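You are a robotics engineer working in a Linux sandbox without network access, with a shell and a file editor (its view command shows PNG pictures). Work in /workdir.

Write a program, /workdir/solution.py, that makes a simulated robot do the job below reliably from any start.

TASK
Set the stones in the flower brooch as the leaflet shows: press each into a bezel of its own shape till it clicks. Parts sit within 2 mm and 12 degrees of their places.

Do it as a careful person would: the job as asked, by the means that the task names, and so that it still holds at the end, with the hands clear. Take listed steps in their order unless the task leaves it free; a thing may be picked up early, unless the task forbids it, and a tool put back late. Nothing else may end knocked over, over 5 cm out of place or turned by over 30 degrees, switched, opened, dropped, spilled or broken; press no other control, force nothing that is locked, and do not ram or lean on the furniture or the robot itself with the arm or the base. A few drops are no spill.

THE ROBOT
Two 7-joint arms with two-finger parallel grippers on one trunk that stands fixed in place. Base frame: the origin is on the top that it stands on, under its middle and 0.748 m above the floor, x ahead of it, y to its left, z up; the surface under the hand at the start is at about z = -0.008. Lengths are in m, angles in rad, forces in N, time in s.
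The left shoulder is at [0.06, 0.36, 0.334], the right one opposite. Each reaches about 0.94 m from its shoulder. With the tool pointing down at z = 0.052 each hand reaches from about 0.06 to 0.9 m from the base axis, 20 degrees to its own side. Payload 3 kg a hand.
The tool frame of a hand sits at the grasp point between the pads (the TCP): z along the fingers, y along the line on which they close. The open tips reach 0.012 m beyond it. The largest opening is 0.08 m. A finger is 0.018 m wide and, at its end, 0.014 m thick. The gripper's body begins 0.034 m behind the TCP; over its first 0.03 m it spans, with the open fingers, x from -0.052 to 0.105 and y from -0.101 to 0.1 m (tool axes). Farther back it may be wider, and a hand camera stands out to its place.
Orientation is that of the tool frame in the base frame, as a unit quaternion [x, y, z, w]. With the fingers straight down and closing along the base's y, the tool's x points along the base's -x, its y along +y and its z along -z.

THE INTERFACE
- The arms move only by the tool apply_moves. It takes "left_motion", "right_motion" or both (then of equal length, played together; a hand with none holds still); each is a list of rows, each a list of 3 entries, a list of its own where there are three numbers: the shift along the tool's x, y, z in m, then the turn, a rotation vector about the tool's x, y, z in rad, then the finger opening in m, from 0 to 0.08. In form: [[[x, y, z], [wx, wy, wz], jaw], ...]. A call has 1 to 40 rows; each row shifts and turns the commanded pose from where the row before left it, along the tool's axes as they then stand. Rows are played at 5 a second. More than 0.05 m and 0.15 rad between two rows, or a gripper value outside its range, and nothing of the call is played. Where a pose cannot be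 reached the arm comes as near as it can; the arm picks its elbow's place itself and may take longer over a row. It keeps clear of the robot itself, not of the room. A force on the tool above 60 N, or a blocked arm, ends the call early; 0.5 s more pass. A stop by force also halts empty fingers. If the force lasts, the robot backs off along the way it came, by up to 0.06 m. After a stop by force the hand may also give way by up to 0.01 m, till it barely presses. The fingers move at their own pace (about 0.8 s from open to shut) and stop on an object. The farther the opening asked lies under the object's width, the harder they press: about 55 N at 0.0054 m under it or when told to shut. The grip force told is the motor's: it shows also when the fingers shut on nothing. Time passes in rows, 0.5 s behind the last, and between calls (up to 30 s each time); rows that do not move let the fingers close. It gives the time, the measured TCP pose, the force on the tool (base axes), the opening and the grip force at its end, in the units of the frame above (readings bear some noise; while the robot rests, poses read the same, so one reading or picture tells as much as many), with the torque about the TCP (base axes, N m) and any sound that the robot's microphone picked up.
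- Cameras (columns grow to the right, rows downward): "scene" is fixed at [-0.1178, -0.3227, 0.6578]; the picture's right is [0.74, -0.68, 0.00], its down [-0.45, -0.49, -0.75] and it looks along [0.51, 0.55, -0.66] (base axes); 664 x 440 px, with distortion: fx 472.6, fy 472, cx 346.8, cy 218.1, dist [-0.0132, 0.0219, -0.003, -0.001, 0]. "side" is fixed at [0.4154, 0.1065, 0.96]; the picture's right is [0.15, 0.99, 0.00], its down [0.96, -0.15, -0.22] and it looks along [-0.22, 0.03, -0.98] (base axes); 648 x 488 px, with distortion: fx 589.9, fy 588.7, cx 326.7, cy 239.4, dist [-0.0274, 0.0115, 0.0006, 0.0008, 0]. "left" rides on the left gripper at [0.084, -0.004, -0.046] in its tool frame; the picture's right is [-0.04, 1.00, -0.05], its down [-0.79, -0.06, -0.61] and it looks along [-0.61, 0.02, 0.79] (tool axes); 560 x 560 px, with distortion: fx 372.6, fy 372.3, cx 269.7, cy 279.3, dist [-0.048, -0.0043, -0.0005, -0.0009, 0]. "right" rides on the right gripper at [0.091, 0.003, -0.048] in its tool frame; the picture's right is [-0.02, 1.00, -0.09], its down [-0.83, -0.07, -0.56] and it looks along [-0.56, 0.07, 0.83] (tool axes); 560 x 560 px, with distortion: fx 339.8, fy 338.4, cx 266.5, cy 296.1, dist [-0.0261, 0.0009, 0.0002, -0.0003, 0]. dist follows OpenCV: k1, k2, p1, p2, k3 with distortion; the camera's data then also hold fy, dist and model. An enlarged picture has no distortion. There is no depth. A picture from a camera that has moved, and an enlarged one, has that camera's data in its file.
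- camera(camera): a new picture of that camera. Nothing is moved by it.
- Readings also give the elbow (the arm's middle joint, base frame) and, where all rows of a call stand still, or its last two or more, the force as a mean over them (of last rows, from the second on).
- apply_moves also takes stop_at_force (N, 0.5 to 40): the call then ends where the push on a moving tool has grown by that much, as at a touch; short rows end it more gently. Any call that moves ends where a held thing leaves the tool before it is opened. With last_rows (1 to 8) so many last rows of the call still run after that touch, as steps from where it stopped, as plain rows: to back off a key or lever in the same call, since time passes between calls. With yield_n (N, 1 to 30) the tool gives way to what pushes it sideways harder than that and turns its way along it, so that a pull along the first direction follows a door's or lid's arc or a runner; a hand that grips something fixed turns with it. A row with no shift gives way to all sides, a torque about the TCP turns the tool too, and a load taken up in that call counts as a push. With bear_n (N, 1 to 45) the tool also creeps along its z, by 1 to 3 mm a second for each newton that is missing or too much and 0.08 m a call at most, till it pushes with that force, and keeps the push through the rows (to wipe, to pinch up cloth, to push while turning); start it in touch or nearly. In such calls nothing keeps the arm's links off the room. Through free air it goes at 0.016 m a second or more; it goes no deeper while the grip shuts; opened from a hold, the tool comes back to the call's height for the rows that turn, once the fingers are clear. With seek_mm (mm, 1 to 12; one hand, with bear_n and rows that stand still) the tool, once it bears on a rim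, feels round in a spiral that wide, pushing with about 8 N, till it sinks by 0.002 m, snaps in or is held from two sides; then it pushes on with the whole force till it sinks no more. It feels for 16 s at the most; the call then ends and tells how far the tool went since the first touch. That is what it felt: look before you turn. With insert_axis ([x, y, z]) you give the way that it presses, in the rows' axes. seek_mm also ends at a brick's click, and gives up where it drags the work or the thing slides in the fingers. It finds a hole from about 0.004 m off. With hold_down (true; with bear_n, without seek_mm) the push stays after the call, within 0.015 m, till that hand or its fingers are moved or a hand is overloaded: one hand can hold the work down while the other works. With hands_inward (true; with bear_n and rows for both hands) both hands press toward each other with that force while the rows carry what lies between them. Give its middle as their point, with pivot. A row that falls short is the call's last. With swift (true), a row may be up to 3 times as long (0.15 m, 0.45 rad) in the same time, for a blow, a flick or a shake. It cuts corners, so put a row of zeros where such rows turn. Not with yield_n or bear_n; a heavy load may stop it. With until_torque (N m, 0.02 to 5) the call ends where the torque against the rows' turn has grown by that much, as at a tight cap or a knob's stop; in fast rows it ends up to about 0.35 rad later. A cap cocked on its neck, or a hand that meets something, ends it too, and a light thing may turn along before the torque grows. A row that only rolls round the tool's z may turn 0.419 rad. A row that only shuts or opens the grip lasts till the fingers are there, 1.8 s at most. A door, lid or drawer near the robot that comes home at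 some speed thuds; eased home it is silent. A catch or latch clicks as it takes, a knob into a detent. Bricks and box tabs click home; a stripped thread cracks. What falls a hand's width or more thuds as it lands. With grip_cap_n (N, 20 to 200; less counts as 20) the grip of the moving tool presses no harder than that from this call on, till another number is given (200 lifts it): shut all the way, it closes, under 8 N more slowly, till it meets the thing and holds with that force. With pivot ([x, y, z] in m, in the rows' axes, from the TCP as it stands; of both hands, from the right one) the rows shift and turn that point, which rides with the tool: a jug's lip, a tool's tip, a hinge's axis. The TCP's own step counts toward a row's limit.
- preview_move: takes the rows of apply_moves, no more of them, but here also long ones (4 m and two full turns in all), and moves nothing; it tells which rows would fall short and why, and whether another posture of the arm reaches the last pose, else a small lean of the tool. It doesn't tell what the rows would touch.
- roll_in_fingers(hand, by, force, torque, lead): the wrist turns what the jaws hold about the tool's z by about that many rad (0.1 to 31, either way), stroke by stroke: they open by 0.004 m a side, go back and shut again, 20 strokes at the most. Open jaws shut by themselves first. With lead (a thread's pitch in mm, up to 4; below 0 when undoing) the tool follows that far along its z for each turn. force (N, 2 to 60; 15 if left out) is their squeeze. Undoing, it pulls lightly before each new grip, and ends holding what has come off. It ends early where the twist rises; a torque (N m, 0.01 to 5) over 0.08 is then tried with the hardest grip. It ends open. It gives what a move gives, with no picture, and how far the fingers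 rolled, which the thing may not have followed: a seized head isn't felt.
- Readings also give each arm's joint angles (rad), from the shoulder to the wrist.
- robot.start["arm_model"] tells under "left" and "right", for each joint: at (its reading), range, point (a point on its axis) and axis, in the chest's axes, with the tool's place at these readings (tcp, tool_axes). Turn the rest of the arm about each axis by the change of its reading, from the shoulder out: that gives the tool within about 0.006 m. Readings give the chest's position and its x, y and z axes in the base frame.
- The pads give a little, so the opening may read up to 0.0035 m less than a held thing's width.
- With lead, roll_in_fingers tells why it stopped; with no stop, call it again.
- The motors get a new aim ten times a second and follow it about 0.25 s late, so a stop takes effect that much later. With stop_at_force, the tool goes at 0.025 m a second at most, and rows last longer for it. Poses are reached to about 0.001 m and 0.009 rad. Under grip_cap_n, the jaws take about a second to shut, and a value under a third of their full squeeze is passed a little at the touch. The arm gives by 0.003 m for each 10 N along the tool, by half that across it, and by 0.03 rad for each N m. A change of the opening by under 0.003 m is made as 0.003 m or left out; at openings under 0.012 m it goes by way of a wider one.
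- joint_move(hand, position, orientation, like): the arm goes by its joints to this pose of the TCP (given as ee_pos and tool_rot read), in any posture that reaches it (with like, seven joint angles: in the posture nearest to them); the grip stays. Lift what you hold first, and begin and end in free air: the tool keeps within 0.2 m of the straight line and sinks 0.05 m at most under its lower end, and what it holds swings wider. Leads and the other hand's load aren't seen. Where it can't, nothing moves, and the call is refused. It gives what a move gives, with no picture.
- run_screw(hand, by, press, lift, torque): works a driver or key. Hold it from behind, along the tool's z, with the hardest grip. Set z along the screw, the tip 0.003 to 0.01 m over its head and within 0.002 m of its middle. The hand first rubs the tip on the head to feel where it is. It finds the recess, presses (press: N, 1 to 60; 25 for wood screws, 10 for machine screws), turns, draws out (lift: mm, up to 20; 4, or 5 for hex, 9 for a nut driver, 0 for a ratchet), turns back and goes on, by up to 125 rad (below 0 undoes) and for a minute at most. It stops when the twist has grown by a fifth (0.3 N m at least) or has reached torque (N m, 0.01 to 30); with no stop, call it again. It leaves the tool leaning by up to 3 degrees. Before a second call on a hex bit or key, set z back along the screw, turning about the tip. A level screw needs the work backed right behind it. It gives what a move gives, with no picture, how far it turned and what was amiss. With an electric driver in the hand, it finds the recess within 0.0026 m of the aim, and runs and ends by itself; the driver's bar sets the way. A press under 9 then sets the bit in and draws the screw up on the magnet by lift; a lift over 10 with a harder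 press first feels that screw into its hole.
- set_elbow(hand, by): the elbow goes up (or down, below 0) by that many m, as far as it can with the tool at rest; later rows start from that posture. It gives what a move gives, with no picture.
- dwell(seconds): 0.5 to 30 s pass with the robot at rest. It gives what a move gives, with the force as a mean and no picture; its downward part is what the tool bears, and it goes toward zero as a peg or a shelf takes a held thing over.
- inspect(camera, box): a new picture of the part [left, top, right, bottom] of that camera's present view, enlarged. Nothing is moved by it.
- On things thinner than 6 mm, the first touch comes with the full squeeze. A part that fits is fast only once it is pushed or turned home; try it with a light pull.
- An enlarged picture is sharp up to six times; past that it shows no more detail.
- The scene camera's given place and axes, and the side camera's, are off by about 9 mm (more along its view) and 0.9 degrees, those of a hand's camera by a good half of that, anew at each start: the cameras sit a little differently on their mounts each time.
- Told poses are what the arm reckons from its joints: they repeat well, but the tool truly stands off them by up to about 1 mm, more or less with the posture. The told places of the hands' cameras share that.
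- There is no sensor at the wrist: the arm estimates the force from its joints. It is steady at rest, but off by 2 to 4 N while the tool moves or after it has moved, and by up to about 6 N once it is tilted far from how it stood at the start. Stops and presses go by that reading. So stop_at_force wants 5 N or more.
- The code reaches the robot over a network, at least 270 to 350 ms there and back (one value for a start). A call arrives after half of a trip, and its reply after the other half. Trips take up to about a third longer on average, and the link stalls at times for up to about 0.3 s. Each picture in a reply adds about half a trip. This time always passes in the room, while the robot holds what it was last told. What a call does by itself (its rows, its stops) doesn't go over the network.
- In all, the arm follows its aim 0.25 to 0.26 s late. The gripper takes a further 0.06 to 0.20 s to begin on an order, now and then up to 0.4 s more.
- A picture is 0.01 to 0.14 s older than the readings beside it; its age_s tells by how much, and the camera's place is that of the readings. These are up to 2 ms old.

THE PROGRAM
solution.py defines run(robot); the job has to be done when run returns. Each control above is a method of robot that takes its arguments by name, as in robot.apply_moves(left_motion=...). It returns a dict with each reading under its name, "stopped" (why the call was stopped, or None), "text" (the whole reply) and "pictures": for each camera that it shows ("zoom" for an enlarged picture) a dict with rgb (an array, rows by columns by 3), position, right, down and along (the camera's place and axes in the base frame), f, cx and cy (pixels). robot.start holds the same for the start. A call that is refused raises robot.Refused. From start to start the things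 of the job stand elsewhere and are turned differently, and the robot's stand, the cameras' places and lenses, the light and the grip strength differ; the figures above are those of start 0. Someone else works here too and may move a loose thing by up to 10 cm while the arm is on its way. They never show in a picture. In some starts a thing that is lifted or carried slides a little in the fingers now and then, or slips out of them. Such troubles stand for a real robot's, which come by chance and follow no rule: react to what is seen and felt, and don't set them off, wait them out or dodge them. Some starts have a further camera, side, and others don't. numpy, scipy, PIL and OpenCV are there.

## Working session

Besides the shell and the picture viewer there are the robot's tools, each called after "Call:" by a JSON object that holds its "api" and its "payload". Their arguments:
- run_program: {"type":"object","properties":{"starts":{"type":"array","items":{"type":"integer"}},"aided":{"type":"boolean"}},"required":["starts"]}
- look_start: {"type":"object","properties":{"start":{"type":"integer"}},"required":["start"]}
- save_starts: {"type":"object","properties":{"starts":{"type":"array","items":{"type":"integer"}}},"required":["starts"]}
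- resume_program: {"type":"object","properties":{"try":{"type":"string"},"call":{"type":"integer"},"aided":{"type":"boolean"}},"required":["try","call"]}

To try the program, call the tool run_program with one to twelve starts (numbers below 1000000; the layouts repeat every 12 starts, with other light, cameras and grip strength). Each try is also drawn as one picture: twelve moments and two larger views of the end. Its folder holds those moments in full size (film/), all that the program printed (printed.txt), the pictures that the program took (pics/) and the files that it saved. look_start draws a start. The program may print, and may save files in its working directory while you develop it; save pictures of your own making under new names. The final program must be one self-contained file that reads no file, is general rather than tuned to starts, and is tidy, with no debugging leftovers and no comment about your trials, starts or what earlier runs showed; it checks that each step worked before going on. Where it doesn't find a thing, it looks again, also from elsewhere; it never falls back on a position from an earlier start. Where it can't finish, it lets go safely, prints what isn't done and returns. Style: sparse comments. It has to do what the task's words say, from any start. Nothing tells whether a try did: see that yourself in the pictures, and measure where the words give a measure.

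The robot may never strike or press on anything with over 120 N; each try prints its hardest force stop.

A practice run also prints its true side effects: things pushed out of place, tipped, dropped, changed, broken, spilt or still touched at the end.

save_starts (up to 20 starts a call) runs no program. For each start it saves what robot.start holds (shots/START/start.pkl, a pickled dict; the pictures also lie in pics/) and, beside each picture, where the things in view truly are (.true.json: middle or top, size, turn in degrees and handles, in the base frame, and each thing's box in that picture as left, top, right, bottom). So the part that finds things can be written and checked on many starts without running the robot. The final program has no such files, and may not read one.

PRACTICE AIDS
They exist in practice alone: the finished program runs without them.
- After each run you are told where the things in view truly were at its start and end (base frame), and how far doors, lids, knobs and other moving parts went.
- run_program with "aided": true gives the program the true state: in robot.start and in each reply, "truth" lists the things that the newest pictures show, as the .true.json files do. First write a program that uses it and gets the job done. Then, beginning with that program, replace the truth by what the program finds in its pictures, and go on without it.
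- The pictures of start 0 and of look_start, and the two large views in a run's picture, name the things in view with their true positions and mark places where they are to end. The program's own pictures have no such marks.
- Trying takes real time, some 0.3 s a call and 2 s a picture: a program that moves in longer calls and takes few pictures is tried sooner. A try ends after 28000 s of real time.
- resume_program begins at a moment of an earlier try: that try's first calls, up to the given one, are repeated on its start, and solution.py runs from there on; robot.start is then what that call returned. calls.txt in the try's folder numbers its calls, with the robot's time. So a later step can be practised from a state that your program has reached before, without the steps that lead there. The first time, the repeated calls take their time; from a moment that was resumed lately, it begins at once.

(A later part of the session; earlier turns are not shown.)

```bash
cd /workdir && grep -h -A8 -E "INJECT|SHOVED|PRINT" runs/041_*/log.txt | cut -c1-200 | head -150; sh dev/sm 041 | cut -c1-220 | head -60
```

```text
  184 INJECT push 4
  203   route right 3 0.5
  216   ident v61 petal [103.3 245.   -2.5] yaw-159 tilt0 q0.85 | TRUE blue petal stone [102. 244.  -3.] -159.0 0
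  216 EXAMINED petal [103.3 245.   -2.5] yaw-159 tilt0 q0.85
  216 SHOVED ('right', '[ 70.8 215.5  18.2] yaw136 lean29 roll0', 'c3.3', 0.07, True, array([ 20., -29.,   0.])) cpu2.3
  230   ! right F-stop None F [-0.4  2.3 -0.5] at [ 71.1 216.5  18.1] w 0.0696
  248   ident v63 petal [122.3 214.6  -2.4] yaw-159 tilt0 q0.81 | TRUE blue petal stone [121. 214.  -3.] -159.0 0
  248 EXAMINED petal [122.3 214.6  -2.4] yaw-159 tilt0 q0.81
  248 GRASP ('right', '[121.4 213.5   8.7] yaw111 lean10 roll0', 'w23.1', False, 'c0.4 sw0') cpu0.5
  257   fit pick v65 petal [122.5 213.9  -2.6] yaw-159 tilt1 q0.82 d(tool) [0.7 0.1 0.1] | TRUE blue petal stone [121. 214.  -3.] -159.0 0
  265 PICKED w 0.0206 short [-0.4  0.  -0.1] q [ 1.11  0.53  0.31  2.21 -0.21  0.28 -0.37]
  265 SETDOWN [360.4 -29.6  21.2] yaw60 lean8 roll0 petal [361.8 -29.6  10.3] yaw150 tilt2 q0.00
  283   ident v66 petal [348.9 187.2  10.2] yaw92 tilt0 q0.99 | TRUE blue petal stone [349. 188.   9.] 92.0 0
--
  766 PRINT bud: no stone shows where one was expected
  778   ident v141 petal [216.5 -77.3   2.3] yaw122 tilt4 q0.20 
  778 PRINT bud: no stone shows where one was expected
  790   ident v143 petal [ 67.8 277.8   5.7] yaw-110 tilt179 q0.28 
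  790 PRINT bud: no stone shows where one was expected
  795   route right 4 2.3
  809   rec v[158] pearl [221.  -76.2  12.9] yaw-89 tilt122 q0.58 / petal t0 0.29 petal t0 0.27 
  809   rec v[159] pearl [194.9 304.6  12.8] yaw94 tilt103 q0.50 / leaf t92 0.43 petal t98 0.42 
  809   rec v[160] petal [148.3 265.7   7.4] yaw0 tilt82 q0.50 / leaf t83 0.50 leaf t98 0.41 
  809   rec v[161] leaf [ -57.9 -111.8   -1.7] yaw-102 tilt180 q0.44 / leaf t0 0.40 petal t0 0.39 
  809   rec v[162] petal [383.8 313.7  11.5] yaw-85 tilt95 q0.53 / pearl t95 0.50 bud t90 0.47 
  809   rec v[163] pearl [406.5 -63.3  13. ] yaw-87 tilt120 q0.55 / petal t0 0.38 leaf t0 0.36 
  809   rec v[164] petal [ 156.1 -256.5    5.9] yaw155 tilt180 q0.32 / petal t0 0.27 leaf t89 0.40 
--
  928 PRINT all stones are set
--
  348 PRINT petal: no stone shows where one was expected
  373   ident v127 petal [228.4  79.5  11.8] yaw5 tilt0 q1.00 | TRUE blue petal stone [230.  80.  12.] 5.0 0
  373 EXAMINED petal [228.4  79.5  11.8] yaw5 tilt0 q1.00
  373 GRASP ('right', '[225.1  79.1  23.1] yaw-175 lean-0 roll-0', 'w14.0', True, 'c0.0 sw0') cpu0.2
  384   fit pick v129 petal [229.1  79.7  11.4] yaw5 tilt1 q0.78 d(tool) [ 0.7 -0.1  0.4] | TRUE blue petal stone [230.  80.  12.] 5.0 0
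  391 PICKED w 0.0126 short [-0.6  0.   0.3] q [ 1.14  0.32  0.06  2.49 -0.05  0.33 -1.99]
  395   fit in_fingers v131 petal [291.7 167.8  39.5] yaw-87 tilt1 q0.98 d(tool) [-0.3  0.   0.1] | TRUE blue petal stone [292. 167.  40.] -87.0 0
  395   fit in_fingers v131 petal [291.7 168.   39.3] yaw-87 tilt0 q0.94 d(tool) [-0.2  0.   0.2] | TRUE blue petal stone [292. 167.  40.] -87.0 0
  405 PUSH True [0 1 0][0.2 0.  5.2] [0 1 2][0.6 0.2 1.5]! [ 0  0 12][0.1 0.5 1.3] [ 0 -1 16][0.1 0.2 0.4] snap [-1  0  2][0.1 0.  0.4]
--
  626 PRINT all stones are set
--
   96 PRINT pearl: no stone shows where one was expected
   96   route right 5 3.0
  108   REFUSED right [ 0.4   0.65  1.01  2.1  -0.59  1.02  1.62] [-0.79 -0.25 -0.07  2.09 -0.02  1.3   0.01] [ 0.58  0.55  0.79  2.06 -0.45  1.    1.51] [178. 161. 124.] it found no way there; nothin
  116   ident v52 petal [408.3  94.2  16.9] yaw-165 tilt179 q0.16 
  116 PRINT pearl: no stone shows where one was expected
  127   ident v54 pearl [384.3 378.8  17.3] yaw-1 tilt0 q0.88 | TRUE brooch pearl [385. 378.  18.] -59.0 0
  127 EXAMINED pearl [384.3 378.8  17.3] yaw-1 tilt0 q0.88
  127 GRASP ('right', '[384.2 378.2  27.7] yaw74 lean10 roll0', 'w14.5', False, 'c0.1 sw0') cpu1.2
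  138   fit pick v56 pearl [384.2 378.2  17.3] yaw-1 tilt1 q0.56 d(tool) [ 0.7 -0.  -0.1] | TRUE brooch pearl [385. 378.  18.] -59.0 0
  146 PICKED w 0.0121 short [ 0.4  0.  -0.5] q [ 1.06  1.1   0.15  1.06 -0.15  0.81 -0.08]
  146 SETDOWN [381.8 140.2  27.5] yaw40 lean10 roll0 pearl [382.  140.4  17.5] yaw-35 tilt0 q0.00
  165   ident v57 pearl [382.5 140.4  17. ] yaw1 tilt0 q0.82 | TRUE brooch pearl [383. 140.  18.] -93.0 0
  165 EXAMINED pearl [382.5 140.4  17. ] yaw1 tilt0 q0.82
--
  639 INJECT push 11
  650   route right 3 0.1
  667   route right 3 0.1
  677   ident v106 leaf [157.2 246.2   5. ] yaw44 tilt1 q0.79 | TRUE green leaf stone [157. 246.   5.] 45.0 0
  677 EXAMINED leaf [157.2 246.2   5. ] yaw44 tilt1 q0.79
  677 GRASP ('right', '[158.1 245.1  16.6] yaw134 lean20 roll-0', 'w24.2', False, 'c0.5 sw0') cpu0.4
  685   fit pick v108 leaf [157.3 245.6   4.6] yaw44 tilt0 q0.78 d(tool) [0.6 0.3 0.2] | TRUE green leaf stone [157. 246.   5.] 45.0 0
  693 PICKED w 0.0215 short [0.1 0.  0.7] q [ 0.85  0.63  0.51  2.11  0.04  0.29 -1.13]
  693 SETDOWN [381.6 138.5  28.7] yaw60 lean20 roll0 leaf [382.4 139.8  16.5] yaw-30 tilt0 q0.00
--
  876 PRINT all stones are set
--
  184 SHOVED ('right', '[198.4 382.8  17.9] yaw172 lean22 roll0', 'c3.4', 0.07, True, array([31., 16.,  0.])) cpu1.7
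  197   ! right F-stop None F [ 1.1 -1.5  1.9] at [198.6 383.1  17.4] w 0.0698
  213   ident v55 petal [228.3 354.8  -2.2] yaw137 tilt0 q0.84 | TRUE blue petal stone [227. 356.  -2.] 137.0 0
  213 EXAMINED petal [228.3 354.8  -2.2] yaw137 tilt0 q0.84
  213 GRASP ('right', '[228.1 353.8   8.9] yaw167 lean10 roll-0', 'w15.5', False, 'c1.7 sw0') cpu0.5
  222   fit pick v57 petal [229.  354.5  -2.2] yaw138 tilt0 q0.53 d(tool) [ 0.7  0.1 -0.1] | TRUE blue petal stone [227. 356.  -2.] 137.0 0
  230 PICKED w 0.014 short [ 0.2  0.  -0.3] q [ 0.7   1.19  0.88  1.32 -0.76  1.02 -1.29]
  230 SETDOWN [296.1 122.   20.5] yaw140 lean10 roll0 petal [296.9 122.6   9.6] yaw110 tilt0 q0.00
  251   ident v58 petal [430.1 366.6   9.7] yaw-143 tilt1 q0.92 | TRUE blue petal stone [429. 366.   9.] -143.0 0
--
  695 PRINT all stones are set
--
  481 PRINT all stones are set
--
  735 PRINT all stones are set
== 0 refused 0 relays 5 shoves 1 pushfail 0 surveys 3 stops 1: 1 all stones are set; 3 bud: no stone shows where one was expected;
== 2 refused 0 relays 1 shoves 0 pushfail 0 surveys 2 stops 0: 1 all stones are set; 1 petal: no stone shows where one was expected;
== 5 refused 3 relays 7 shoves 0 pushfail 0 surveys 1 stops 0: 1 all stones are set; 2 pearl: no stone shows where one was expected;
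== 6 refused 0 relays 3 shoves 1 pushfail 0 surveys 1 stops 1: 1 all stones are set;
== 8 refused 0 relays 1 shoves 0 pushfail 0 surveys 1 stops 0: 1 all stones are set;
== 9 refused 0 relays 7 shoves 0 pushfail 0 surveys 1 stops 1: 1 all stones are set;
```

```bash
cd /workdir && cat build.sh && wc -l src/*.py && cat src/10_core.py src/20_shapes.py src/30_view.py
```

```text
cd /workdir; if [ "$1" = final ]; then cat src/*.py > solution.py; else cat src/*.py dev/debug.py $1 > solution.py; fi; python -c "import runpy;runpy.run_path('/workdir/solution.py')"; wc -l solution.py
   98 src/10_core.py
   71 src/20_shapes.py
  169 src/30_view.py
  158 src/40_stones.py
  141 src/45_scene.py
   98 src/50_kin.py
  157 src/55_room.py
  300 src/60_arm.py
  125 src/65_grasp.py
  482 src/70_job.py
 1799 total
"""Sets the pearl, petals, leaves and buds in the flower brooch, finding everything with the hands' cameras."""
import re
from collections import deque, namedtuple
from contextlib import suppress
from functools import cached_property
from itertools import combinations, product

import cv2
import numpy as np
from scipy.spatial.distance import cdist
from scipy.spatial.transform import Rotation as Rot

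MM = 1e-3
UP = np.array([0.0, 0.0, 1.0])


# ---------------------------------------------------------------- frames

def unit(v):
    v = np.asarray(v, float)
    return v / (np.linalg.norm(v, axis=-1, keepdims=True) + 1e-12)


def dot(a, b):
    return (a * b).sum(-1)


def wrap(a, period=2 * np.pi):
    return (a + period / 2) % period - period / 2


def frame(p=(0, 0, 0), w=(0, 0, 0)):
    T = np.eye(4)
    T[:3, :3] = cv2.Rodrigues(np.array(w, float))[0]
    T[:3, 3] = p
    return T


def flat(x, y, z, yaw=0.0):
    return frame((x, y, z), (0, 0, yaw))


def inv(T):
    S = np.eye(4)
    S[:3, :3] = T[:3, :3].T
    S[:3, 3] = -T[:3, 3] @ T[:3, :3]
    return S


def carry(T, P):
    return np.asarray(P, float) @ T[:3, :3].T + T[:3, 3]


def shifted(T, d):
    S = T.copy()
    S[:3, 3] += d
    return S


def rotvec(T):
    return Rot.from_matrix(T[:3, :3]).as_rotvec()


def yaw_of(T):
    return np.arctan2(T[1, 0], T[0, 0])


def apart(p, q):
    return np.linalg.norm(p[:2] - q[:2])


def at_height(xy, z):
    return np.column_stack([xy, np.full(len(xy), z)])


def along_edges(A, B, step, trim=0.0):
    """Points spread along the segments A-B, and the segments' directions at them."""
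    A, B = np.asarray(A, float), np.asarray(B, float)
    n = np.maximum(1, np.round(np.linalg.norm(B - A, axis=1) / step)).astype(int)
    i = np.repeat(np.arange(len(A)), n)
    t = trim + (1 - 2 * trim) * np.concatenate([(np.arange(k) + 0.5) / k for k in n])
    return A[i] + (B - A)[i] * t[:, None], unit(B - A)[i]


def along_loop(P, step, trim=0.0):
    return along_edges(P, np.roll(P, -1, 0), step, trim)


def rectangle(length, width):
    return np.array([[1, 1], [-1, 1], [-1, -1], [1, -1]]) * [length / 2, width / 2]


def crossing(p, u, q, v):
    """Where the rays from p along u and from q along v come nearest, and by how much they miss."""
    n = np.cross(u, v)
    t = dot(np.cross(q - p, v), n) / (dot(n, n) + 1e-12)
    miss = dot(q - p, unit(n))
    return p + t[..., None] * u + miss[..., None] / 2 * unit(n), np.abs(miss)


# ---------------------------------------------------------------- the kit's shapes (at scale 1)

def mirrored(half):
    half = np.array(half, float) * MM
    return np.vstack([half, (half[1:-1] * [1, -1])[::-1]])


def ngon(n, radius):
    a = np.arange(n) * 2 * np.pi / n
    return radius * np.column_stack([np.cos(a), np.sin(a)])


def outward(outline):
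    return unit(np.roll(outline, -1, 0) - outline)[:, ::-1] * [1, -1]


def grown(outline, by):
    n = outward(outline)
    m = np.roll(n, 1, 0)
    return outline + by * (n + m) / (1 + (n * m).sum(1))[:, None]


OUTLINE = {
    "pearl": ngon(32, 7.5 * MM),
    "petal": mirrored([(11.12, 0), (4.6, 4.6), (-2.36, 7.09), (-6.84, 6.88), (-9.95, 4.44), (-11.12, 0)]),
    "leaf": mirrored([(12.5, 0), (7.97, 4.02), (2.79, 6.11), (-2.79, 6.11), (-7.97, 4.02), (-12.5, 0)]),
    "bud": ngon(12, 6.5 * MM),
}


def solid(kind):
    o = OUTLINE[kind]
    rings = [(grown(o, -0.5 * MM), 0), (o, 0.55)]
    if kind == "pearl":
        rings += [(o * np.cos(a), 6.75 + 6.25 * np.sin(a)) for a in np.linspace(0, 1.4, 8)]
    else:
        c = o.mean(0)
        rings += [(o, 7.35), (c + 0.795 * ((o + np.roll(o, -1, 0)) / 2 - c), 9.3), (c + 0.53 * (o - c), 10.3)]
    return np.vstack([at_height(ring, z * MM) for ring, z in rings])


SOLID = {kind: solid(kind) for kind in OUTLINE}
MIDDLE = {"pearl": (0, 0, 5.6 * MM), "petal": (-1.2 * MM, 0, 4.6 * MM), "leaf": (0, 0, 4.6 * MM), "bud": (0, 0, 4.6 * MM)}


def resting(kind, tilt, side=0):
    """Pose, over the spot under its middle, of a stone that is tipped by tilt toward its direction side (degrees)."""
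    T = frame(w=(0, np.radians(tilt), 0)) @ flat(0, 0, 0, -np.radians(side))
    return shifted(T, -np.append(carry(T, MIDDLE[kind])[:2], carry(T, SOLID[kind])[:, 2].min()))


RESTS = {kind: [resting(kind, *way) for way in [(0,), (180,), *ways]] for kind, ways in {
    "pearl": [(95,), (120,), (145,), (166,)],
    "petal": [(90, 70), (90, -70), (90, 93), (90, -93)],
    "leaf": [(90, 90)],
    "bud": [(90, 15)]}.items()}
SYMMETRY = {"pearl": 24, "petal": 1, "leaf": 2, "bud": 12}
TUMBLED = {kind: [resting(kind, tilt, side) for tilt in (15, 35, 55, 75, 105, 125, 145, 165)
                  for side in range(0, 360 // SYMMETRY[kind], 60 if tilt in (15, 165) else 30)] for kind in RESTS}

# In the leaflet's order: kind, x, y and turn, in the frame of the top of the block that carries the brooch.
BEZELS = ([("pearl", -24 * MM, 0, 0)]
          + [("petal", (-24 - 25.1 * np.cos(a)) * MM, -25.1 * np.sin(a) * MM, a) for a in np.radians([0, 72, 144, 216, 288])]
          + [("leaf", 31 * MM, side * 17.5 * MM, side * np.radians(50)) for side in (1, -1)]
          + [("bud", 56 * MM, side * 13 * MM, 0) for side in (1, -1)])
FLOOR, RIM = 2.0 * MM, 4.5 * MM
BLOCK, BOARD = rectangle(0.16, 0.1), rectangle(0.39, 0.2) + (0, 0.02)
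MAT_DEPTH, TABLE_DEPTH = 13.5 * MM, 25.5 * MM
BROOCH = mirrored([(65, 0), (62, 20), (38, 30), (-35, 38), (-62, 6), (-63, 0)])


# ---------------------------------------------------------------- pictures and edges

def blur(img, sigma):
    return cv2.GaussianBlur(img, (0, 0), sigma)


def disc(radius):
    return cv2.getStructuringElement(cv2.MORPH_ELLIPSE, (2 * int(radius) + 1,) * 2)


class View:
    """An enlarged (distortion-free) picture, with the pose of the tool that carried the camera."""

    def __init__(self, pic, tool, mount, jaw=0.08):
        self.rgb = np.ascontiguousarray(pic["rgb"])
        self.img = blur(self.rgb.astype(np.float32), 0.7)
        self.f = np.array([pic["f"], pic.get("fy", pic["f"])])
        self.c = np.array([pic["cx"], pic["cy"]])
        self.size = np.array(self.rgb.shape[1::-1])
        self.tool, self.jaw = tool, jaw
        self.cam = tool @ mount
        self.clear = np.ones(self.rgb.shape[:2], np.uint8)

    @property
    def eye(self):
        return self.cam[:3, 3]

    def pixels(self, Q):
        return Q[..., :2] / np.maximum(Q[..., 2:], 5e-3) * self.f + self.c

    def project(self, P):
        return self.pixels(carry(inv(self.cam), P))

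    def rays(self, uv):
        return unit((np.asarray(uv, float) - self.c) / self.f @ self.cam[:3, :2].T + self.cam[:3, 2])

    def on_plane(self, uv, z):
        d = self.rays(uv)
        return self.eye + d * (z - self.eye[2]) / np.minimum(d[..., 2:], -0.02)

    def px_per_m(self, P):
        return self.f[0] / ((P - self.eye) @ self.cam[:3, 2])

    def sees(self, uv, margin=3):
        ok = np.all((uv > margin) & (uv < self.size - 1 - margin), -1)
        ij = np.clip(np.round(uv), 0, self.size - 1).astype(int)
        return ok & (self.clear[ij[..., 1], ij[..., 0]] > 0)

    def paint(self, mask, P, value):
        cv2.fillConvexPoly(mask, cv2.convexHull(np.clip(self.project(P), -2e4, 2e4).round().astype(np.int32)), value)

    def hide(self, P):
        self.paint(self.clear, P, 0)

    def sample(self, uv, img=None):
        uv = uv.astype(np.float32)
        return cv2.remap(self.img if img is None else img, uv[..., 0], uv[..., 1], cv2.INTER_LINEAR,
                         borderMode=cv2.BORDER_REPLICATE)

    @cached_property
    def grain(self):
        step = cv2.Sobel(self.img - blur(self.img, 2.5), -1, 1, 0)[::3, ::3] / 4
        return float(np.median(np.linalg.norm(step, axis=2))) + 0.2

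    @cached_property
    def field(self):
        """Direction of sharp edges, as its second and fourth harmonics; about zero on smooth or grainy ground."""
        fine = self.img - blur(self.img, 2.5)
        g = (cv2.Sobel(fine, -1, 1, 0) + 1j * cv2.Sobel(fine, -1, 0, 1)) / 4
        z = (g * g).sum(2)
        size = np.abs(z) + 1e-6
        z = z / size
        weight = size / (size + (3 * self.grain) ** 2) * self.clear
        return (np.dstack([z.real, z.imag, (z * z).real, (z * z).imag]) * weight[..., None]).astype(np.float32)

    def edges(self, T, P, D):
        """Pixels and picture normals of edge points P with directions D, on a model at T in the camera."""
        uv = self.pixels(carry(T, P))
        return uv, unit(self.pixels(carry(T, P + 1e-4 * D)) - uv)[:, ::-1] * [1, -1]

    def snap(self, uv, normal, reach):
        """Offset to the best sharp edge along each normal, and its strength against the grain."""
        k = np.arange(-reach - 4, reach + 5)
        line = uv[:, None] + k[None, :, None] * normal[:, None]
        side = normal[:, None, ::-1] * [1, -1]
        profile = sum(self.sample(line + s * side) for s in (-2, -1, 0, 1, 2)) / 5
        step = (profile[:, 2:] - profile[:, :-2]) / self.grain
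        size = np.linalg.norm(step, axis=2)
        a, b, c = size[:, 2:-4], size[:, 3:-3], size[:, 4:-2]
        sharp = np.clip(b - ((step[:, :-6] + step[:, 6:]) * unit(step[:, 3:-3])).sum(2) / 2, 0, b) * (b >= a) * (b > c)
        j = (sharp ** 2 / (sharp ** 2 + 9) * np.exp(-0.6 * (k[4:-4] / reach) ** 2)).argmax(1)
        i = np.arange(len(uv))
        a, b, c = a[i, j], b[i, j], c[i, j]
        return j - reach + np.clip(0.5 * (c - a) / (2 * b - a - c + 1e-6), -0.5, 0.5), sharp[i, j]


class Matcher:
    """Slides outlines over a coarse copy of a view's edge field."""

    def __init__(self, view, cell, radius):
        self.cell = max(1, int(round(cell)))
        self.r = int(np.ceil(radius / self.cell))
        coarse = blur(view.field, 0.7 * self.cell)[::self.cell, ::self.cell] * self.cell
        self.last = np.array(coarse.shape[1::-1]) + 2 * self.r - 1
        padded = np.pad(coarse, ((2 * self.r,) * 2, (2 * self.r,) * 2, (0, 0)))
        self.windows = np.lib.stride_tricks.sliding_window_view(padded, (2 * self.r + 1,) * 2, (0, 1))

    def best(self, uv, normal):
        ij = np.clip(np.round(uv / self.cell).astype(int) + self.r, 0, self.last)
        z = (normal[:, 0] + 1j * normal[:, 1]) ** 2
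        code = np.column_stack([z.real, z.imag, (z * z).real, (z * z).imag]).astype(np.float32)
        score = np.tensordot(code, self.windows[ij[:, 1], ij[:, 0]], 2) / len(uv)
        row, col = np.unravel_index(score.argmax(), score.shape)
        return float(score[row, col]), (np.array([col, row]) - self.r) * self.cell


def fit_edges(views, outline, place, sigma, reaches, start=None):
    """Fits parameters (with prior spread sigma about zero) so that model edges lie on picture edges.

    place(x, view) gives the model's pose in the camera, outline(pose, view) its edge points and directions.
    A reach of over 20 px slides the whole outline. Also returns the share of the edge that was found in place."""
    sigma = np.asarray(sigma, float)
    x = np.zeros(len(sigma)) if start is None else np.array(start, float)

    def observe(reach):
        found, visible = [], 0
        for view in views:
            T = place(x, view)
            P, D = outline(T, view)
            uv, normal = view.edges(T, P, D)
            seen = view.sees(uv)
            visible += max(seen.sum(), 0.3 * len(uv))
            if seen.any():
                P, uv, normal = P[seen], uv[seen], normal[seen]
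                if reach > 20:
                    found.append((view, P, uv + Matcher(view, 1.5 + reach / 40, reach).best(uv, normal)[1], normal))
                else:
                    offset, strength = view.snap(uv, normal, reach)
                    ok = strength > 1.5
                    found.append((view, P[ok], (uv + offset[:, None] * normal)[ok], normal[ok]))
        return found, visible

    def misfit(y, found):
        return np.concatenate([[]] + [((v.pixels(carry(place(y, v), P)) - uv) * n).sum(1) for v, P, uv, n in found])

    for reach in reaches:
        found, _ = observe(max(2, int(round(reach))))
        width = max(0.5, min(reach, 20) / 4)
        r = misfit(x, found)
        J = np.column_stack([(misfit(x + d, found) - r) * 1e3 for d in np.diag(sigma) * 1e-3])
        move = np.zeros(len(x))
        for _ in range(6):
            weight = 0.25 / (width ** 2 + (reach <= 20) * (r + J @ move) ** 2)
            move = -np.linalg.solve(J.T * weight @ J + np.eye(len(x)), J.T @ (weight * r) + x / sigma)
        x = x + move * sigma
    found, visible = observe(2)
    return x, float((np.abs(misfit(x, found)) < 0.8).sum() / max(visible, 1))


def best_fit(fits, enough):
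    """The first of the fits whose share (its last entry) is enough, or else the best."""
    tried = []
    for fit in fits:
        tried.append(fit)
        if fit[-1] > enough:
            break
    return max(tried, key=lambda fit: fit[-1])
```

```bash
cd /workdir && cat src/40_stones.py src/45_scene.py src/50_kin.py
```

```text
# ---------------------------------------------------------------- seeing stones

PLAUSIBLE, SURE, CHECKED = 0.4, 0.58, 1.1


class Stone:
    def __init__(self, kind, pose, scale, tries=0):
        self.kind, self.pose, self.scale, self.tries = kind, pose, scale, tries
        self.quality = self.trust = 0.0

    @cached_property
    def middle(self):
        return carry(self.pose, np.multiply(MIDDLE[self.kind], self.scale))

    @cached_property
    def corners(self):
        return carry(self.pose, SOLID[self.kind] * self.scale)

    @cached_property
    def footprint(self):
        return prism(np.eye(4), grown(hull_of(self.corners), 1.5 * MM), self.corners[:, 2].max())

    @property
    def bottom(self):
        return self.corners[:, 2].min()

    @property
    def tilt(self):
        return np.arccos(np.clip(self.pose[2, 2], -1, 1))

    @property
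    def merit(self):
        """The quality of the fit, marked down for a stone on its side, which any corner resembles."""
        return self.quality - 0.04 * (self.tilt > 0.1) - 0.13 * (np.sin(self.tilt) > 0.1)

    def within(self, T):
        return Stone(self.kind, T @ self.pose, self.scale, self.tries)

    def moved(self, shift, turn=(0, 0, 0)):
        return self.within(frame(self.middle + shift, turn) @ frame(-self.middle))

    def silhouette(self, T, view, step=0.6 * MM):
        P = SOLID[self.kind] * self.scale
        hull = cv2.convexHull(view.pixels(carry(T, P)).astype(np.float32), returnPoints=False)[:, 0]
        A, B = P[hull], P[np.roll(hull, -1)]
        if self.kind == "pearl" and unit(T[:3, 3]) @ T[:3, 2] > 0.25:
            base = np.arange(len(OUTLINE["pearl"]))
            inner = base[~np.isin(base, hull) & ~np.isin(base + len(base), hull)]
            A, B = np.vstack([A, P[inner]]), np.vstack([B, P[(inner + 1) % len(base)]])
        return along_edges(A, B, step)

    def match(self, views, matchers):
        """How well the silhouette fits nearby, and where the stone's middle is then."""
        middle, scores, rays = self.middle, [], []
        for view, matcher in zip(views, matchers):
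            T = inv(view.cam) @ shifted(self.pose, middle - self.middle)
            score, shift = matcher.best(*view.edges(T, *self.silhouette(T, view, MM)))
            middle = view.on_plane(view.project(middle) + shift, middle[2])
            scores.append(score)
            rays += [view.eye, unit(middle - view.eye)]
        return np.mean(scores), crossing(*rays)[0] if len(views) == 2 else middle

    def fitted(self, views, sigma, reach, axes=np.eye(3)):
        """The stone moved so that its silhouette lies on the views' edges; sigma is its freedom along and about axes."""
        def at(x):
            return self.moved(axes @ x[:3], axes @ x[3:6])

        def place(x, view):
            return inv(view.cam) @ shifted(at(x).pose, x[6:] * (views.index(view) - (len(views) - 1) / 2))

        reach *= views[0].px_per_m(self.middle)
        reaches = ([reach] if reach > 20 else []) + list(np.geomspace(np.clip(reach, 3, 9), 2, 4))
        x, share = fit_edges(views, self.silhouette, place, list(sigma) + [0.5 * MM] * 3, reaches)
        stone = at(x)
        stone.quality = share
        return stone


def recognise(views, spot, radius, scale, rests=RESTS):
    """Stones that could be lying within radius of the ground point spot, the likeliest first."""
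    matchers = [Matcher(view, 0.4 * MM * view.px_per_m(spot), r * view.px_per_m(spot)) for view, r in zip(views, (radius, 8 * MM))]
    guesses = []
    for kind in rests:
        for rest in rests[kind]:
            span = 2 * np.pi / (SYMMETRY[kind] if abs(rest[2, 2]) > 0.999 else 1)
            stones = [Stone(kind, flat(*spot, yaw) @ shifted(rest, rest[:3, 3] * (scale - 1)), scale)
                      for yaw in np.arange(0, span - 0.01, np.radians(15 if kind == "pearl" else 7.5))]
            scores, middles = zip(*(stone.match(views, matchers) for stone in stones))
            for i in np.flatnonzero(scores >= np.maximum(np.roll(scores, 1), np.roll(scores, -1))):
                guesses.append((scores[i] * (1.15 if rest[2, 2] > 0.999 else 1), stones[i], middles[i]))
    found = []
    for _, stone, middle in sorted(guesses, key=lambda guess: -guess[0]):
        if len(found) < 16 and sum(other.kind == stone.kind for other in found) < 7:
            rise = MM if len(views) == 2 else 0.3 * MM
            lean = 0.015 if abs(stone.pose[2, 2]) > 0.999 else 0.08
            found.append(stone.moved(middle - stone.middle).fitted(views, [MM, MM, rise, lean, lean, 0.1], 0.6 * MM))
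    return sorted(found, key=lambda stone: -stone.merit)


def identify(views, spot, kind, room):
    """The stone that two close views show near spot, or None. Failing a good fit, the kind sought is tried at any tilt."""
    def best():
        return max(filter(room.admits, guesses), default=None,
                   key=lambda stone: stone.merit - min(0.2, 0.05 * (room.hover(stone) / MM) ** 2))

    guesses = recognise(views, spot, 0.017, room.scale)
    # Upside down, a stone has nearly the same outline, but at another height.
    if abs(guesses[0].pose[2, 2]) > 0.99 and room.hover(guesses[0]) > MM:
        flipped = guesses[0].moved((0, 0, 0), np.pi * guesses[0].pose[:3, 0])
        flipped = flipped.moved((room.ground_at(flipped.middle)[2] - flipped.bottom) * UP)
        guesses.append(flipped.fitted(views, [MM, MM, MM, 0.015, 0.015, 0.1], 1.2 * MM))
    if not best() or best().quality < 0.72:
        for stone in guesses[:6] + recognise(views, spot, 0.017, room.scale, {kind: TUMBLED[kind]}):
            for _ in range(3):
                stone = stone.fitted(views, [MM, MM, MM, 0.2, 0.2, 0.2], 1.2 * MM)
            stone.quality -= 0.05
            guesses.append(stone)
    return best()


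def in_fingers(stone, view):
    """The held stone as the hand's camera shows it; it may have slid between the pads."""
    stone = stone.fitted([view], [4 * MM, 0.3 * MM, 0.15 * MM, 0.01, 0.05, 0.02], 6 * MM, view.tool[:3, :3])
    return stone.fitted([view], [3 * MM, 0.3 * MM, 2 * MM, 0.005, 0.02, 0.01], 0.6 * MM, view.tool[:3, :3])


def specks(view, z):
    """Stone-sized spots that differ from the ground round them, in colour or by a rim: (strength, pixel)."""
    cell = MM * view.px_per_m(view.on_plane(view.size / 2, z))
    shrink = 1 / max(1.0, cell)
    mm = cell * shrink
    small = cv2.resize(view.img, None, fx=shrink, fy=shrink, interpolation=cv2.INTER_AREA)
    tone = np.log(small + 20) @ np.array([[1, -1, 0], [0.5, 0.5, -1], [0.1, 0.1, 0.1]], np.float32).T
    tone = np.clip((tone - (tone.max((0, 1)) + tone.min((0, 1))) / 2) * 250 + 128, 0, 255)
    odd = np.linalg.norm(blur(tone - cv2.medianBlur(tone.round().astype(np.uint8), 2 * int(15 * mm) + 1), mm), axis=2)
    rim = cv2.resize(np.linalg.norm(blur(view.field[..., :2], 1), axis=2), small.shape[1::-1], interpolation=cv2.INTER_AREA)
    signal = blur(np.log1p(odd / 4) + 2 * rim, 4.5 * mm)
    xx, yy, xy = (cv2.Sobel(signal, -1, *order) * 5 * mm * mm for order in ((2, 0), (0, 2), (1, 1)))
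    peak = -(xx + yy) / 2 - np.hypot((xx - yy) / 2, xy)
    rows, cols = np.nonzero((peak == cv2.dilate(peak, disc(6 * mm))) & (peak > 0.04))
    return [(peak[r, c], (np.array([c, r]) + 0.5) / shrink - 0.5) for r, c in zip(rows, cols)]


def tinted_spot(view, room, kind, tried):
    """The spot on the block, apart from the seated stones, that has most of this kind's tint: (strength, spot)."""
    px = view.px_per_m(room.block[:3, 3])
    top = np.zeros_like(view.clear)
    view.paint(top, carry(room.block, at_height(grown(BLOCK, -2 * MM), 0) * room.scale), 1)
    for stone in room.seated.values():
        view.paint(top, stone.middle + 1.25 * (stone.corners - stone.middle), 0)
    tint = np.log(view.img + 10) @ np.float32([0.8, -1.6, 0.8] if kind == "bud" else [-1, 0.85, 0.15])
    tint = np.clip(tint - np.median(tint[top > 0]), 0, 0.2) * top * view.clear
    for spot in tried:
        tint *= 1 - 0.4 * cv2.circle(0 * top, view.project(spot).astype(int).tolist(), int(0.011 * px), 1, -1)
    _, strength, _, uv = cv2.minMaxLoc(blur(tint, 4 * MM * px))
    return strength, room.ground_at(view.on_plane(uv, room.block[2, 3] + 8 * MM))


# ---------------------------------------------------------------- seeing the fingers, the block and the leaflets

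PAD_EDGES = np.array([[(8.37, 9.81, -5.29), (8.85, 9.49, 8.49)], [(-8.69, 0.29, -5.41), (-8.86, 7.8, -5.52)],
                      [(8.5, 8.16, -5.83), (-8.5, 7.97, -6.03)], [(6.67, 1.06, 11.35), (7.51, 9.46, 10.89)],
                      [(-8.64, 0.06, -5.29), (-8.49, -0.07, 0.0)]]) * MM
MOUNT_SPREAD = [4 * MM, 4 * MM, 6 * MM, 0.006, 0.006, 0.006]


def pad_edges(jaw):
    E = PAD_EDGES + (0, jaw / 2, 0)
    E = np.vstack([E, E * (1, -1, 1)])
    return along_edges(E[:, 0], E[:, 1], 0.5 * MM, 0.05)


def bezel_frame(i, scale):
    _, x, y, yaw = BEZELS[i]
    return flat(x * scale, y * scale, FLOOR * scale, yaw)


def rim_edges(bezels):
    loops = [carry(bezel_frame(i, 1), at_height(grown(OUTLINE[BEZELS[i][0]], by * MM), RIM - FLOOR))
             for i in bezels for by in (0.97, 1.85)]
    return [np.vstack(part) for part in zip(*(along_loop(loop, 1.5 * MM) for loop in loops))]


BLOCK_EDGES = along_loop(at_height(BLOCK, 0), 2 * MM, 0.02)


def scaled(T, scale):
    return T @ np.diag([scale, scale, scale, 1])


def spot_block(view, z):
    """Pose and scale of a light rectangle of the block's size on dark ground, or None."""
    red = view.img[..., 0]
    px = view.f[0] / (view.eye[2] - z)
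    best, found = 0.25, None
    for level in np.geomspace(*np.percentile(red, [2, 90]) + 5, 12):
        mask = cv2.morphologyEx((red > level).astype(np.uint8), cv2.MORPH_OPEN, disc(max(1, 0.002 * px)))
        for contour in cv2.findContours(mask, cv2.RETR_LIST, cv2.CHAIN_APPROX_NONE)[0]:
            if not 0.004 < cv2.contourArea(contour) / px ** 2 < 0.04:
                continue
            inside = cv2.morphologyEx(cv2.drawContours(0 * mask, [contour], 0, 1, -1), cv2.MORPH_OPEN, disc(0.012 * px))
            ring = cv2.dilate(inside, disc(0.018 * px)) > inside
            for outline in cv2.findContours(inside, cv2.RETR_EXTERNAL, cv2.CHAIN_APPROX_NONE)[0]:
                xy = view.on_plane(outline[:, 0], z)[:, :2].astype(np.float32)
                centre, (a, b), angle = cv2.minAreaRect(xy)
                scale = np.sqrt(a * b / 0.016)
                if abs(scale - 1) > 0.2 or abs(max(a, b) / min(a, b) - 1.6) > 0.2:
                    continue
                score = (cv2.contourArea(xy) / (a * b)) ** 6 * (1 - np.median(red[ring]) / np.median(red[inside > 0]))
                if score > best:
                    best, found = score, (flat(*centre, z, np.radians(angle + 90 * (a < b))), scale)
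    return found


def facing(view, block, scale):
    """The block's frame with x toward the buds, told by the bezels' rims."""
    matcher = Matcher(view, 1, 3 * MM * view.px_per_m(block[:3, 3]))
    rims = rim_edges(range(len(BEZELS)))
    return max((block, block @ flat(0, 0, 0, np.pi)),
               key=lambda T: matcher.best(*view.edges(scaled(inv(view.cam) @ T, scale), *rims))[0])


def fit_mount(finger_views, block_views, told, block=np.eye(4), scale=1.0, start=None):
    """Finds how the camera sits on the hand, together with the block's pose and scale."""
    def unpack(x):
        return told @ frame(x[:3], x[3:6]), block @ flat(*x[6:10]), scale + x[10]

    def place(x, view):
        mount, T, s = unpack(x)
        if view in finger_views:
            return inv(mount)
        return scaled(inv(shifted(view.tool, x[11:].reshape(-1, 3)[block_views.index(view)]) @ mount) @ T, s)

    sigma = MOUNT_SPREAD + [0.02, 0.02, 0.02, 0.1, 0.1] + [0.4 * MM] * 3 * len(block_views)
    x = np.zeros(len(sigma))
    if start is not None:
        x[:6] = np.append((inv(told) @ start)[:3, 3], rotvec(inv(told) @ start))
    x, share = fit_edges(finger_views + block_views, lambda _, view: pad_edges(view.jaw) if view in finger_views else BLOCK_EDGES,
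                         place, sigma, [100, 40, 22, 12, 8, 5, 3, 2, 2], x)
    return *unpack(x), share


def mount_from_fingers(views, told):
    """The camera's seat by the fingers alone, and the share of their edges that agrees with it."""
    shifts = sorted(product((0, 7 * MM, -7 * MM), (0, 7 * MM, -7 * MM), (0, 10 * MM, -10 * MM)), key=np.linalg.norm)
    mount, _, _, share = best_fit((fit_mount(views, [], told, start=told @ frame(shift)) for shift in shifts), 0.75)
    return mount, share


def stereo_points(a, b):
    """Points in the room, triangulated from the features that two views share."""
    sift = cv2.SIFT_create(contrastThreshold=0.02)
    (ka, da), (kb, db) = (sift.detectAndCompute(cv2.cvtColor(v.rgb, cv2.COLOR_RGB2GRAY), v.clear) for v in (a, b))
    if min(len(ka), len(kb)) < 2:
        return np.zeros((0, 3))
    uv = np.reshape([(ka[m.queryIdx].pt, kb[m.trainIdx].pt) for m, n in cv2.BFMatcher().knnMatch(da, db, k=2)
                     if m.distance < 0.8 * n.distance], (-1, 2, 2))
    P, miss = crossing(a.eye, a.rays(uv[:, 0]), b.eye, b.rays(uv[:, 1]))
    return P[miss < 2.5 * MM]


LEAFLET_SLOPE, LEAFLET_HEIGHT, LEAFLET_WIDTH = np.tan(np.radians(28)), 0.285, 0.42


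def find_leaflets(P, table, middle):
    """Frames (on the foot line, x to the back) and widths of the leaning sheets among the points P, seen round y = middle."""
    P = P[(P[:, 2] > table + 0.03) & (P[:, 2] < table + LEAFLET_HEIGHT) & (P[:, 0] > 0.25)] - table * UP
    sheets = []
    while len(P) > 10 and len(sheets) < 3:
        yaws = np.radians(np.arange(-45, 45, 0.5))
        depth = P @ np.array([np.cos(yaws), np.sin(yaws), np.full(len(yaws), -LEAFLET_SLOPE)])
        votes = np.array([np.convolve(np.histogram(d, 1000, (0, 1))[0], np.hanning(13), "same") for d in depth.T])
        k, foot = np.unravel_index(votes.argmax(), votes.shape)
        off = np.abs(depth[:, k] - (foot + 0.5) * MM)
        along = P @ (-np.sin(yaws[k]), np.cos(yaws[k]), 0)
        run = np.sort(along[off < 5 * MM])
        run = max(np.split(run, np.flatnonzero(np.diff(run) > 0.07) + 1), key=len)
        if len(run) < 10:
            break
        T = flat(0, 0, table, yaws[k]) @ flat((foot + 0.5) * MM, (run[0] + run[-1]) / 2, 0)
        unseen = max(0.0, LEAFLET_WIDTH - np.ptp(run))
        sheets.append((T @ flat(0, np.sign(T[1, 3] - middle) * unseen / 2, 0), np.ptp(run) + unseen + 0.05))
        P = P[(off > 0.02) | (along < run[0] - 0.02) | (along > run[-1] + 0.02)]
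    return sheets


def blue_ground(view, mat, z):
    """Points of the largest patch that is clearly bluer than the black mat (of which mat holds points)."""
    tone = np.log(view.img + 10)
    blue = blur(tone[..., 2] - tone[..., 0], 1)
    mask = blue > np.median(view.sample(view.project(mat)[None], blue)) + 0.17
    px = view.f[0] / (view.eye[2] - z)
    mask = cv2.morphologyEx(mask.astype(np.uint8) & view.clear, cv2.MORPH_CLOSE, disc(0.009 * px))
    _, labels = cv2.connectedComponents(mask)
    cores = np.bincount(labels[cv2.erode(mask, disc(0.03 * px), borderValue=0) > 0], minlength=1)
    rows, cols = np.nonzero((labels == cores.argmax()) & (mask > 0))
    return view.on_plane(np.column_stack([cols, rows]), z)[:, :2]


# ---------------------------------------------------------------- kinematics

DOWN = frame(w=(0, np.pi, 0))


def apply(T, p):
    return (T[..., :3, :3] @ p[..., None])[..., 0] + T[..., :3, 3]


def angle_about(axis, u, v):
    return np.arctan2(np.cross(u, v) @ axis, dot(u, v) - (u @ axis) * (v @ axis))


def two_angles(a, b, u, v, branch):
    """Angles about the perpendicular axes a and b such that Ra Rb u = v."""
    s, t = v @ a, u @ b
    mid = s[..., None] * a + t[..., None] * b + (branch * np.sqrt(dot(u, u) - s * s - t * t))[..., None] * np.cross(a, b)
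    return angle_about(a, mid, v), angle_about(b, u, mid)


class Chain:
    """Forward and closed-form inverse kinematics of one arm, and spheres that cover its links."""

    def __init__(self, start, side):
        model = start["arm_model"][side]
        chest = frame(start["chest position"])
        chest[:3, :3] = np.array(start["chest axes"]).T
        self.zero = np.array(model["at"])
        self.low, self.high = np.array(model["range"]).T
        self.point = carry(chest, model["point"])
        self.axis = unit(np.array(model["axis"]) @ chest[:3, :3].T)
        self.tool = chest @ frame(model["tcp"], Rot.from_matrix(np.array(model["tool_axes"]).T).as_rotvec())
        self.shoulder, _, upper, elbow, wrist = self.point[:5]
        s, a = self.shoulder, self.axis
        fore = a[4] * np.sign(a[4] @ (wrist - elbow))
        balls = [(0, s - h * UP, 0.08) for h in (0.31, 0.25, 0.19, 0.13)]
        balls += [(0, s + k * a[1], 0.062) for k in (-0.068, 0, 0.068)]
        balls += [(1, s + k * (upper - s), 0.062) for k in (0.35, 0.55, 0.75)]
        balls += [(2, elbow + k * a[3], 0.058) for k in (-0.052, 0.052)]
        balls += [(4, wrist - d * fore + k * a[5], r) for d, k, r in (
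            (0.3, 0, 0.06), (0.22, 0, 0.058), (0.15, 0.06, 0.045), (0.08, 0.085, 0.04), (0, 0.075, 0.056), (0, 0, 0.055))]
        balls += [(5, carry(self.tool, (0, 0, -d)), 0.05) for d in (0.25, 0.2, 0.14)]
        balls += [(6, carry(self.tool, p), 0.038) for p in (
            (0, -0.07, -0.068), (0, 0, -0.068), (0, 0.07, -0.068), (0.08, 0, -0.06))]
        self.link, self.centre, self.radius = (np.array(column) for column in zip(*balls))
        # The robot keeps its wrist this much farther from its own parts.
        self.berth = np.maximum(0, 0.027 - 0.28 * np.linalg.norm(self.centre - wrist, axis=1)) * (self.link == 4)

    def joint(self, i, q):
        K = np.cross(np.eye(3), self.axis[i])
        d = (np.asarray(q) - self.zero[i])[..., None, None]
        T = np.zeros(d.shape[:-2] + (4, 4))
        T[..., :3, :3] = np.eye(3) + np.sin(d) * K + (1 - np.cos(d)) * (K @ K)
        T[..., :3, 3] = self.point[i] - T[..., :3, :3] @ self.point[i]
        T[..., 3, 3] = 1
        return T

    def undo(self, i, q):
        return self.joint(i, 2 * self.zero[i] - q)

    def forward(self, Q):
        """Tool poses and sphere centres for the postures Q."""
        links = [self.joint(0, Q[..., 0])]
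        for i in range(1, 7):
            links.append(links[-1] @ self.joint(i, Q[..., i]))
        return links[-1] @ self.tool, apply(np.stack(links, -3)[..., self.link, :, :], self.centre)

    def postures(self, T, count=120):
        """All postures that reach the tool pose T, sampled over the last joint."""
        q7, wrist_branch, shoulder_branch = (g.ravel() for g in np.meshgrid(
            np.linspace(self.low[6] + 0.1, self.high[6] - 0.1, count), (1, -1), (1, -1)))
        a, z, s, e, w = self.axis, self.zero, self.shoulder, self.point[3], self.point[4]
        G = T @ inv(self.tool) @ self.undo(6, q7)
        u, v = w - e, s - e
        with np.errstate(invalid="ignore"):
            span = apply(G, w) - s
            inner = np.arccos((u @ u + v @ v - dot(span, span)) / (2 * np.sqrt((u @ u) * (v @ v))))
            shut = angle_about(a[3], u, v)
            q4 = z[3] + shut - np.sign(shut) * inner
            d5, d6 = two_angles(a[4], a[5], apply(np.linalg.inv(G), s) - w, apply(self.undo(3, q4), s) - w, wrist_branch)
            R = (G @ self.undo(5, z[5] + d6) @ self.undo(4, z[4] + d5) @ self.undo(3, q4))[:, :3, :3]
            d1, d2 = two_angles(a[0], a[1], np.tile(a[2], (len(R), 1)), R @ a[2], shoulder_branch)
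            rest = (self.undo(1, z[1] + d2) @ self.undo(0, z[0] + d1))[:, :3, :3] @ R
            Q = np.column_stack([z[0] + d1, z[1] + d2, z[2] + angle_about(a[2], a[1], rest @ a[1]), q4, z[4] + d5, z[5] + d6, q7])
            middle = (self.low + self.high) / 2
            Q = middle + wrap(Q - middle)
            return Q[self.slack(Q).min(-1) > 0.06]

    def slack(self, Q):
        return np.minimum(Q - self.low, self.high - Q)

    def strain(self, Q):
        """How awkward a posture is: twisted, stretched, folded or near a joint's end."""
        swing, elbow, twist = np.abs(Q[:, 2:5]).T
        return (0.6 * swing ** 2 + 0.5 * twist ** 2 + 6 * (twist > 1.7) + 3 * np.exp(-self.slack(Q) / 0.12).sum(-1)
                + 8 * np.maximum(0, 1.0 - elbow) ** 2 + 20 * np.maximum(0, elbow - 2.65) * swing)
```

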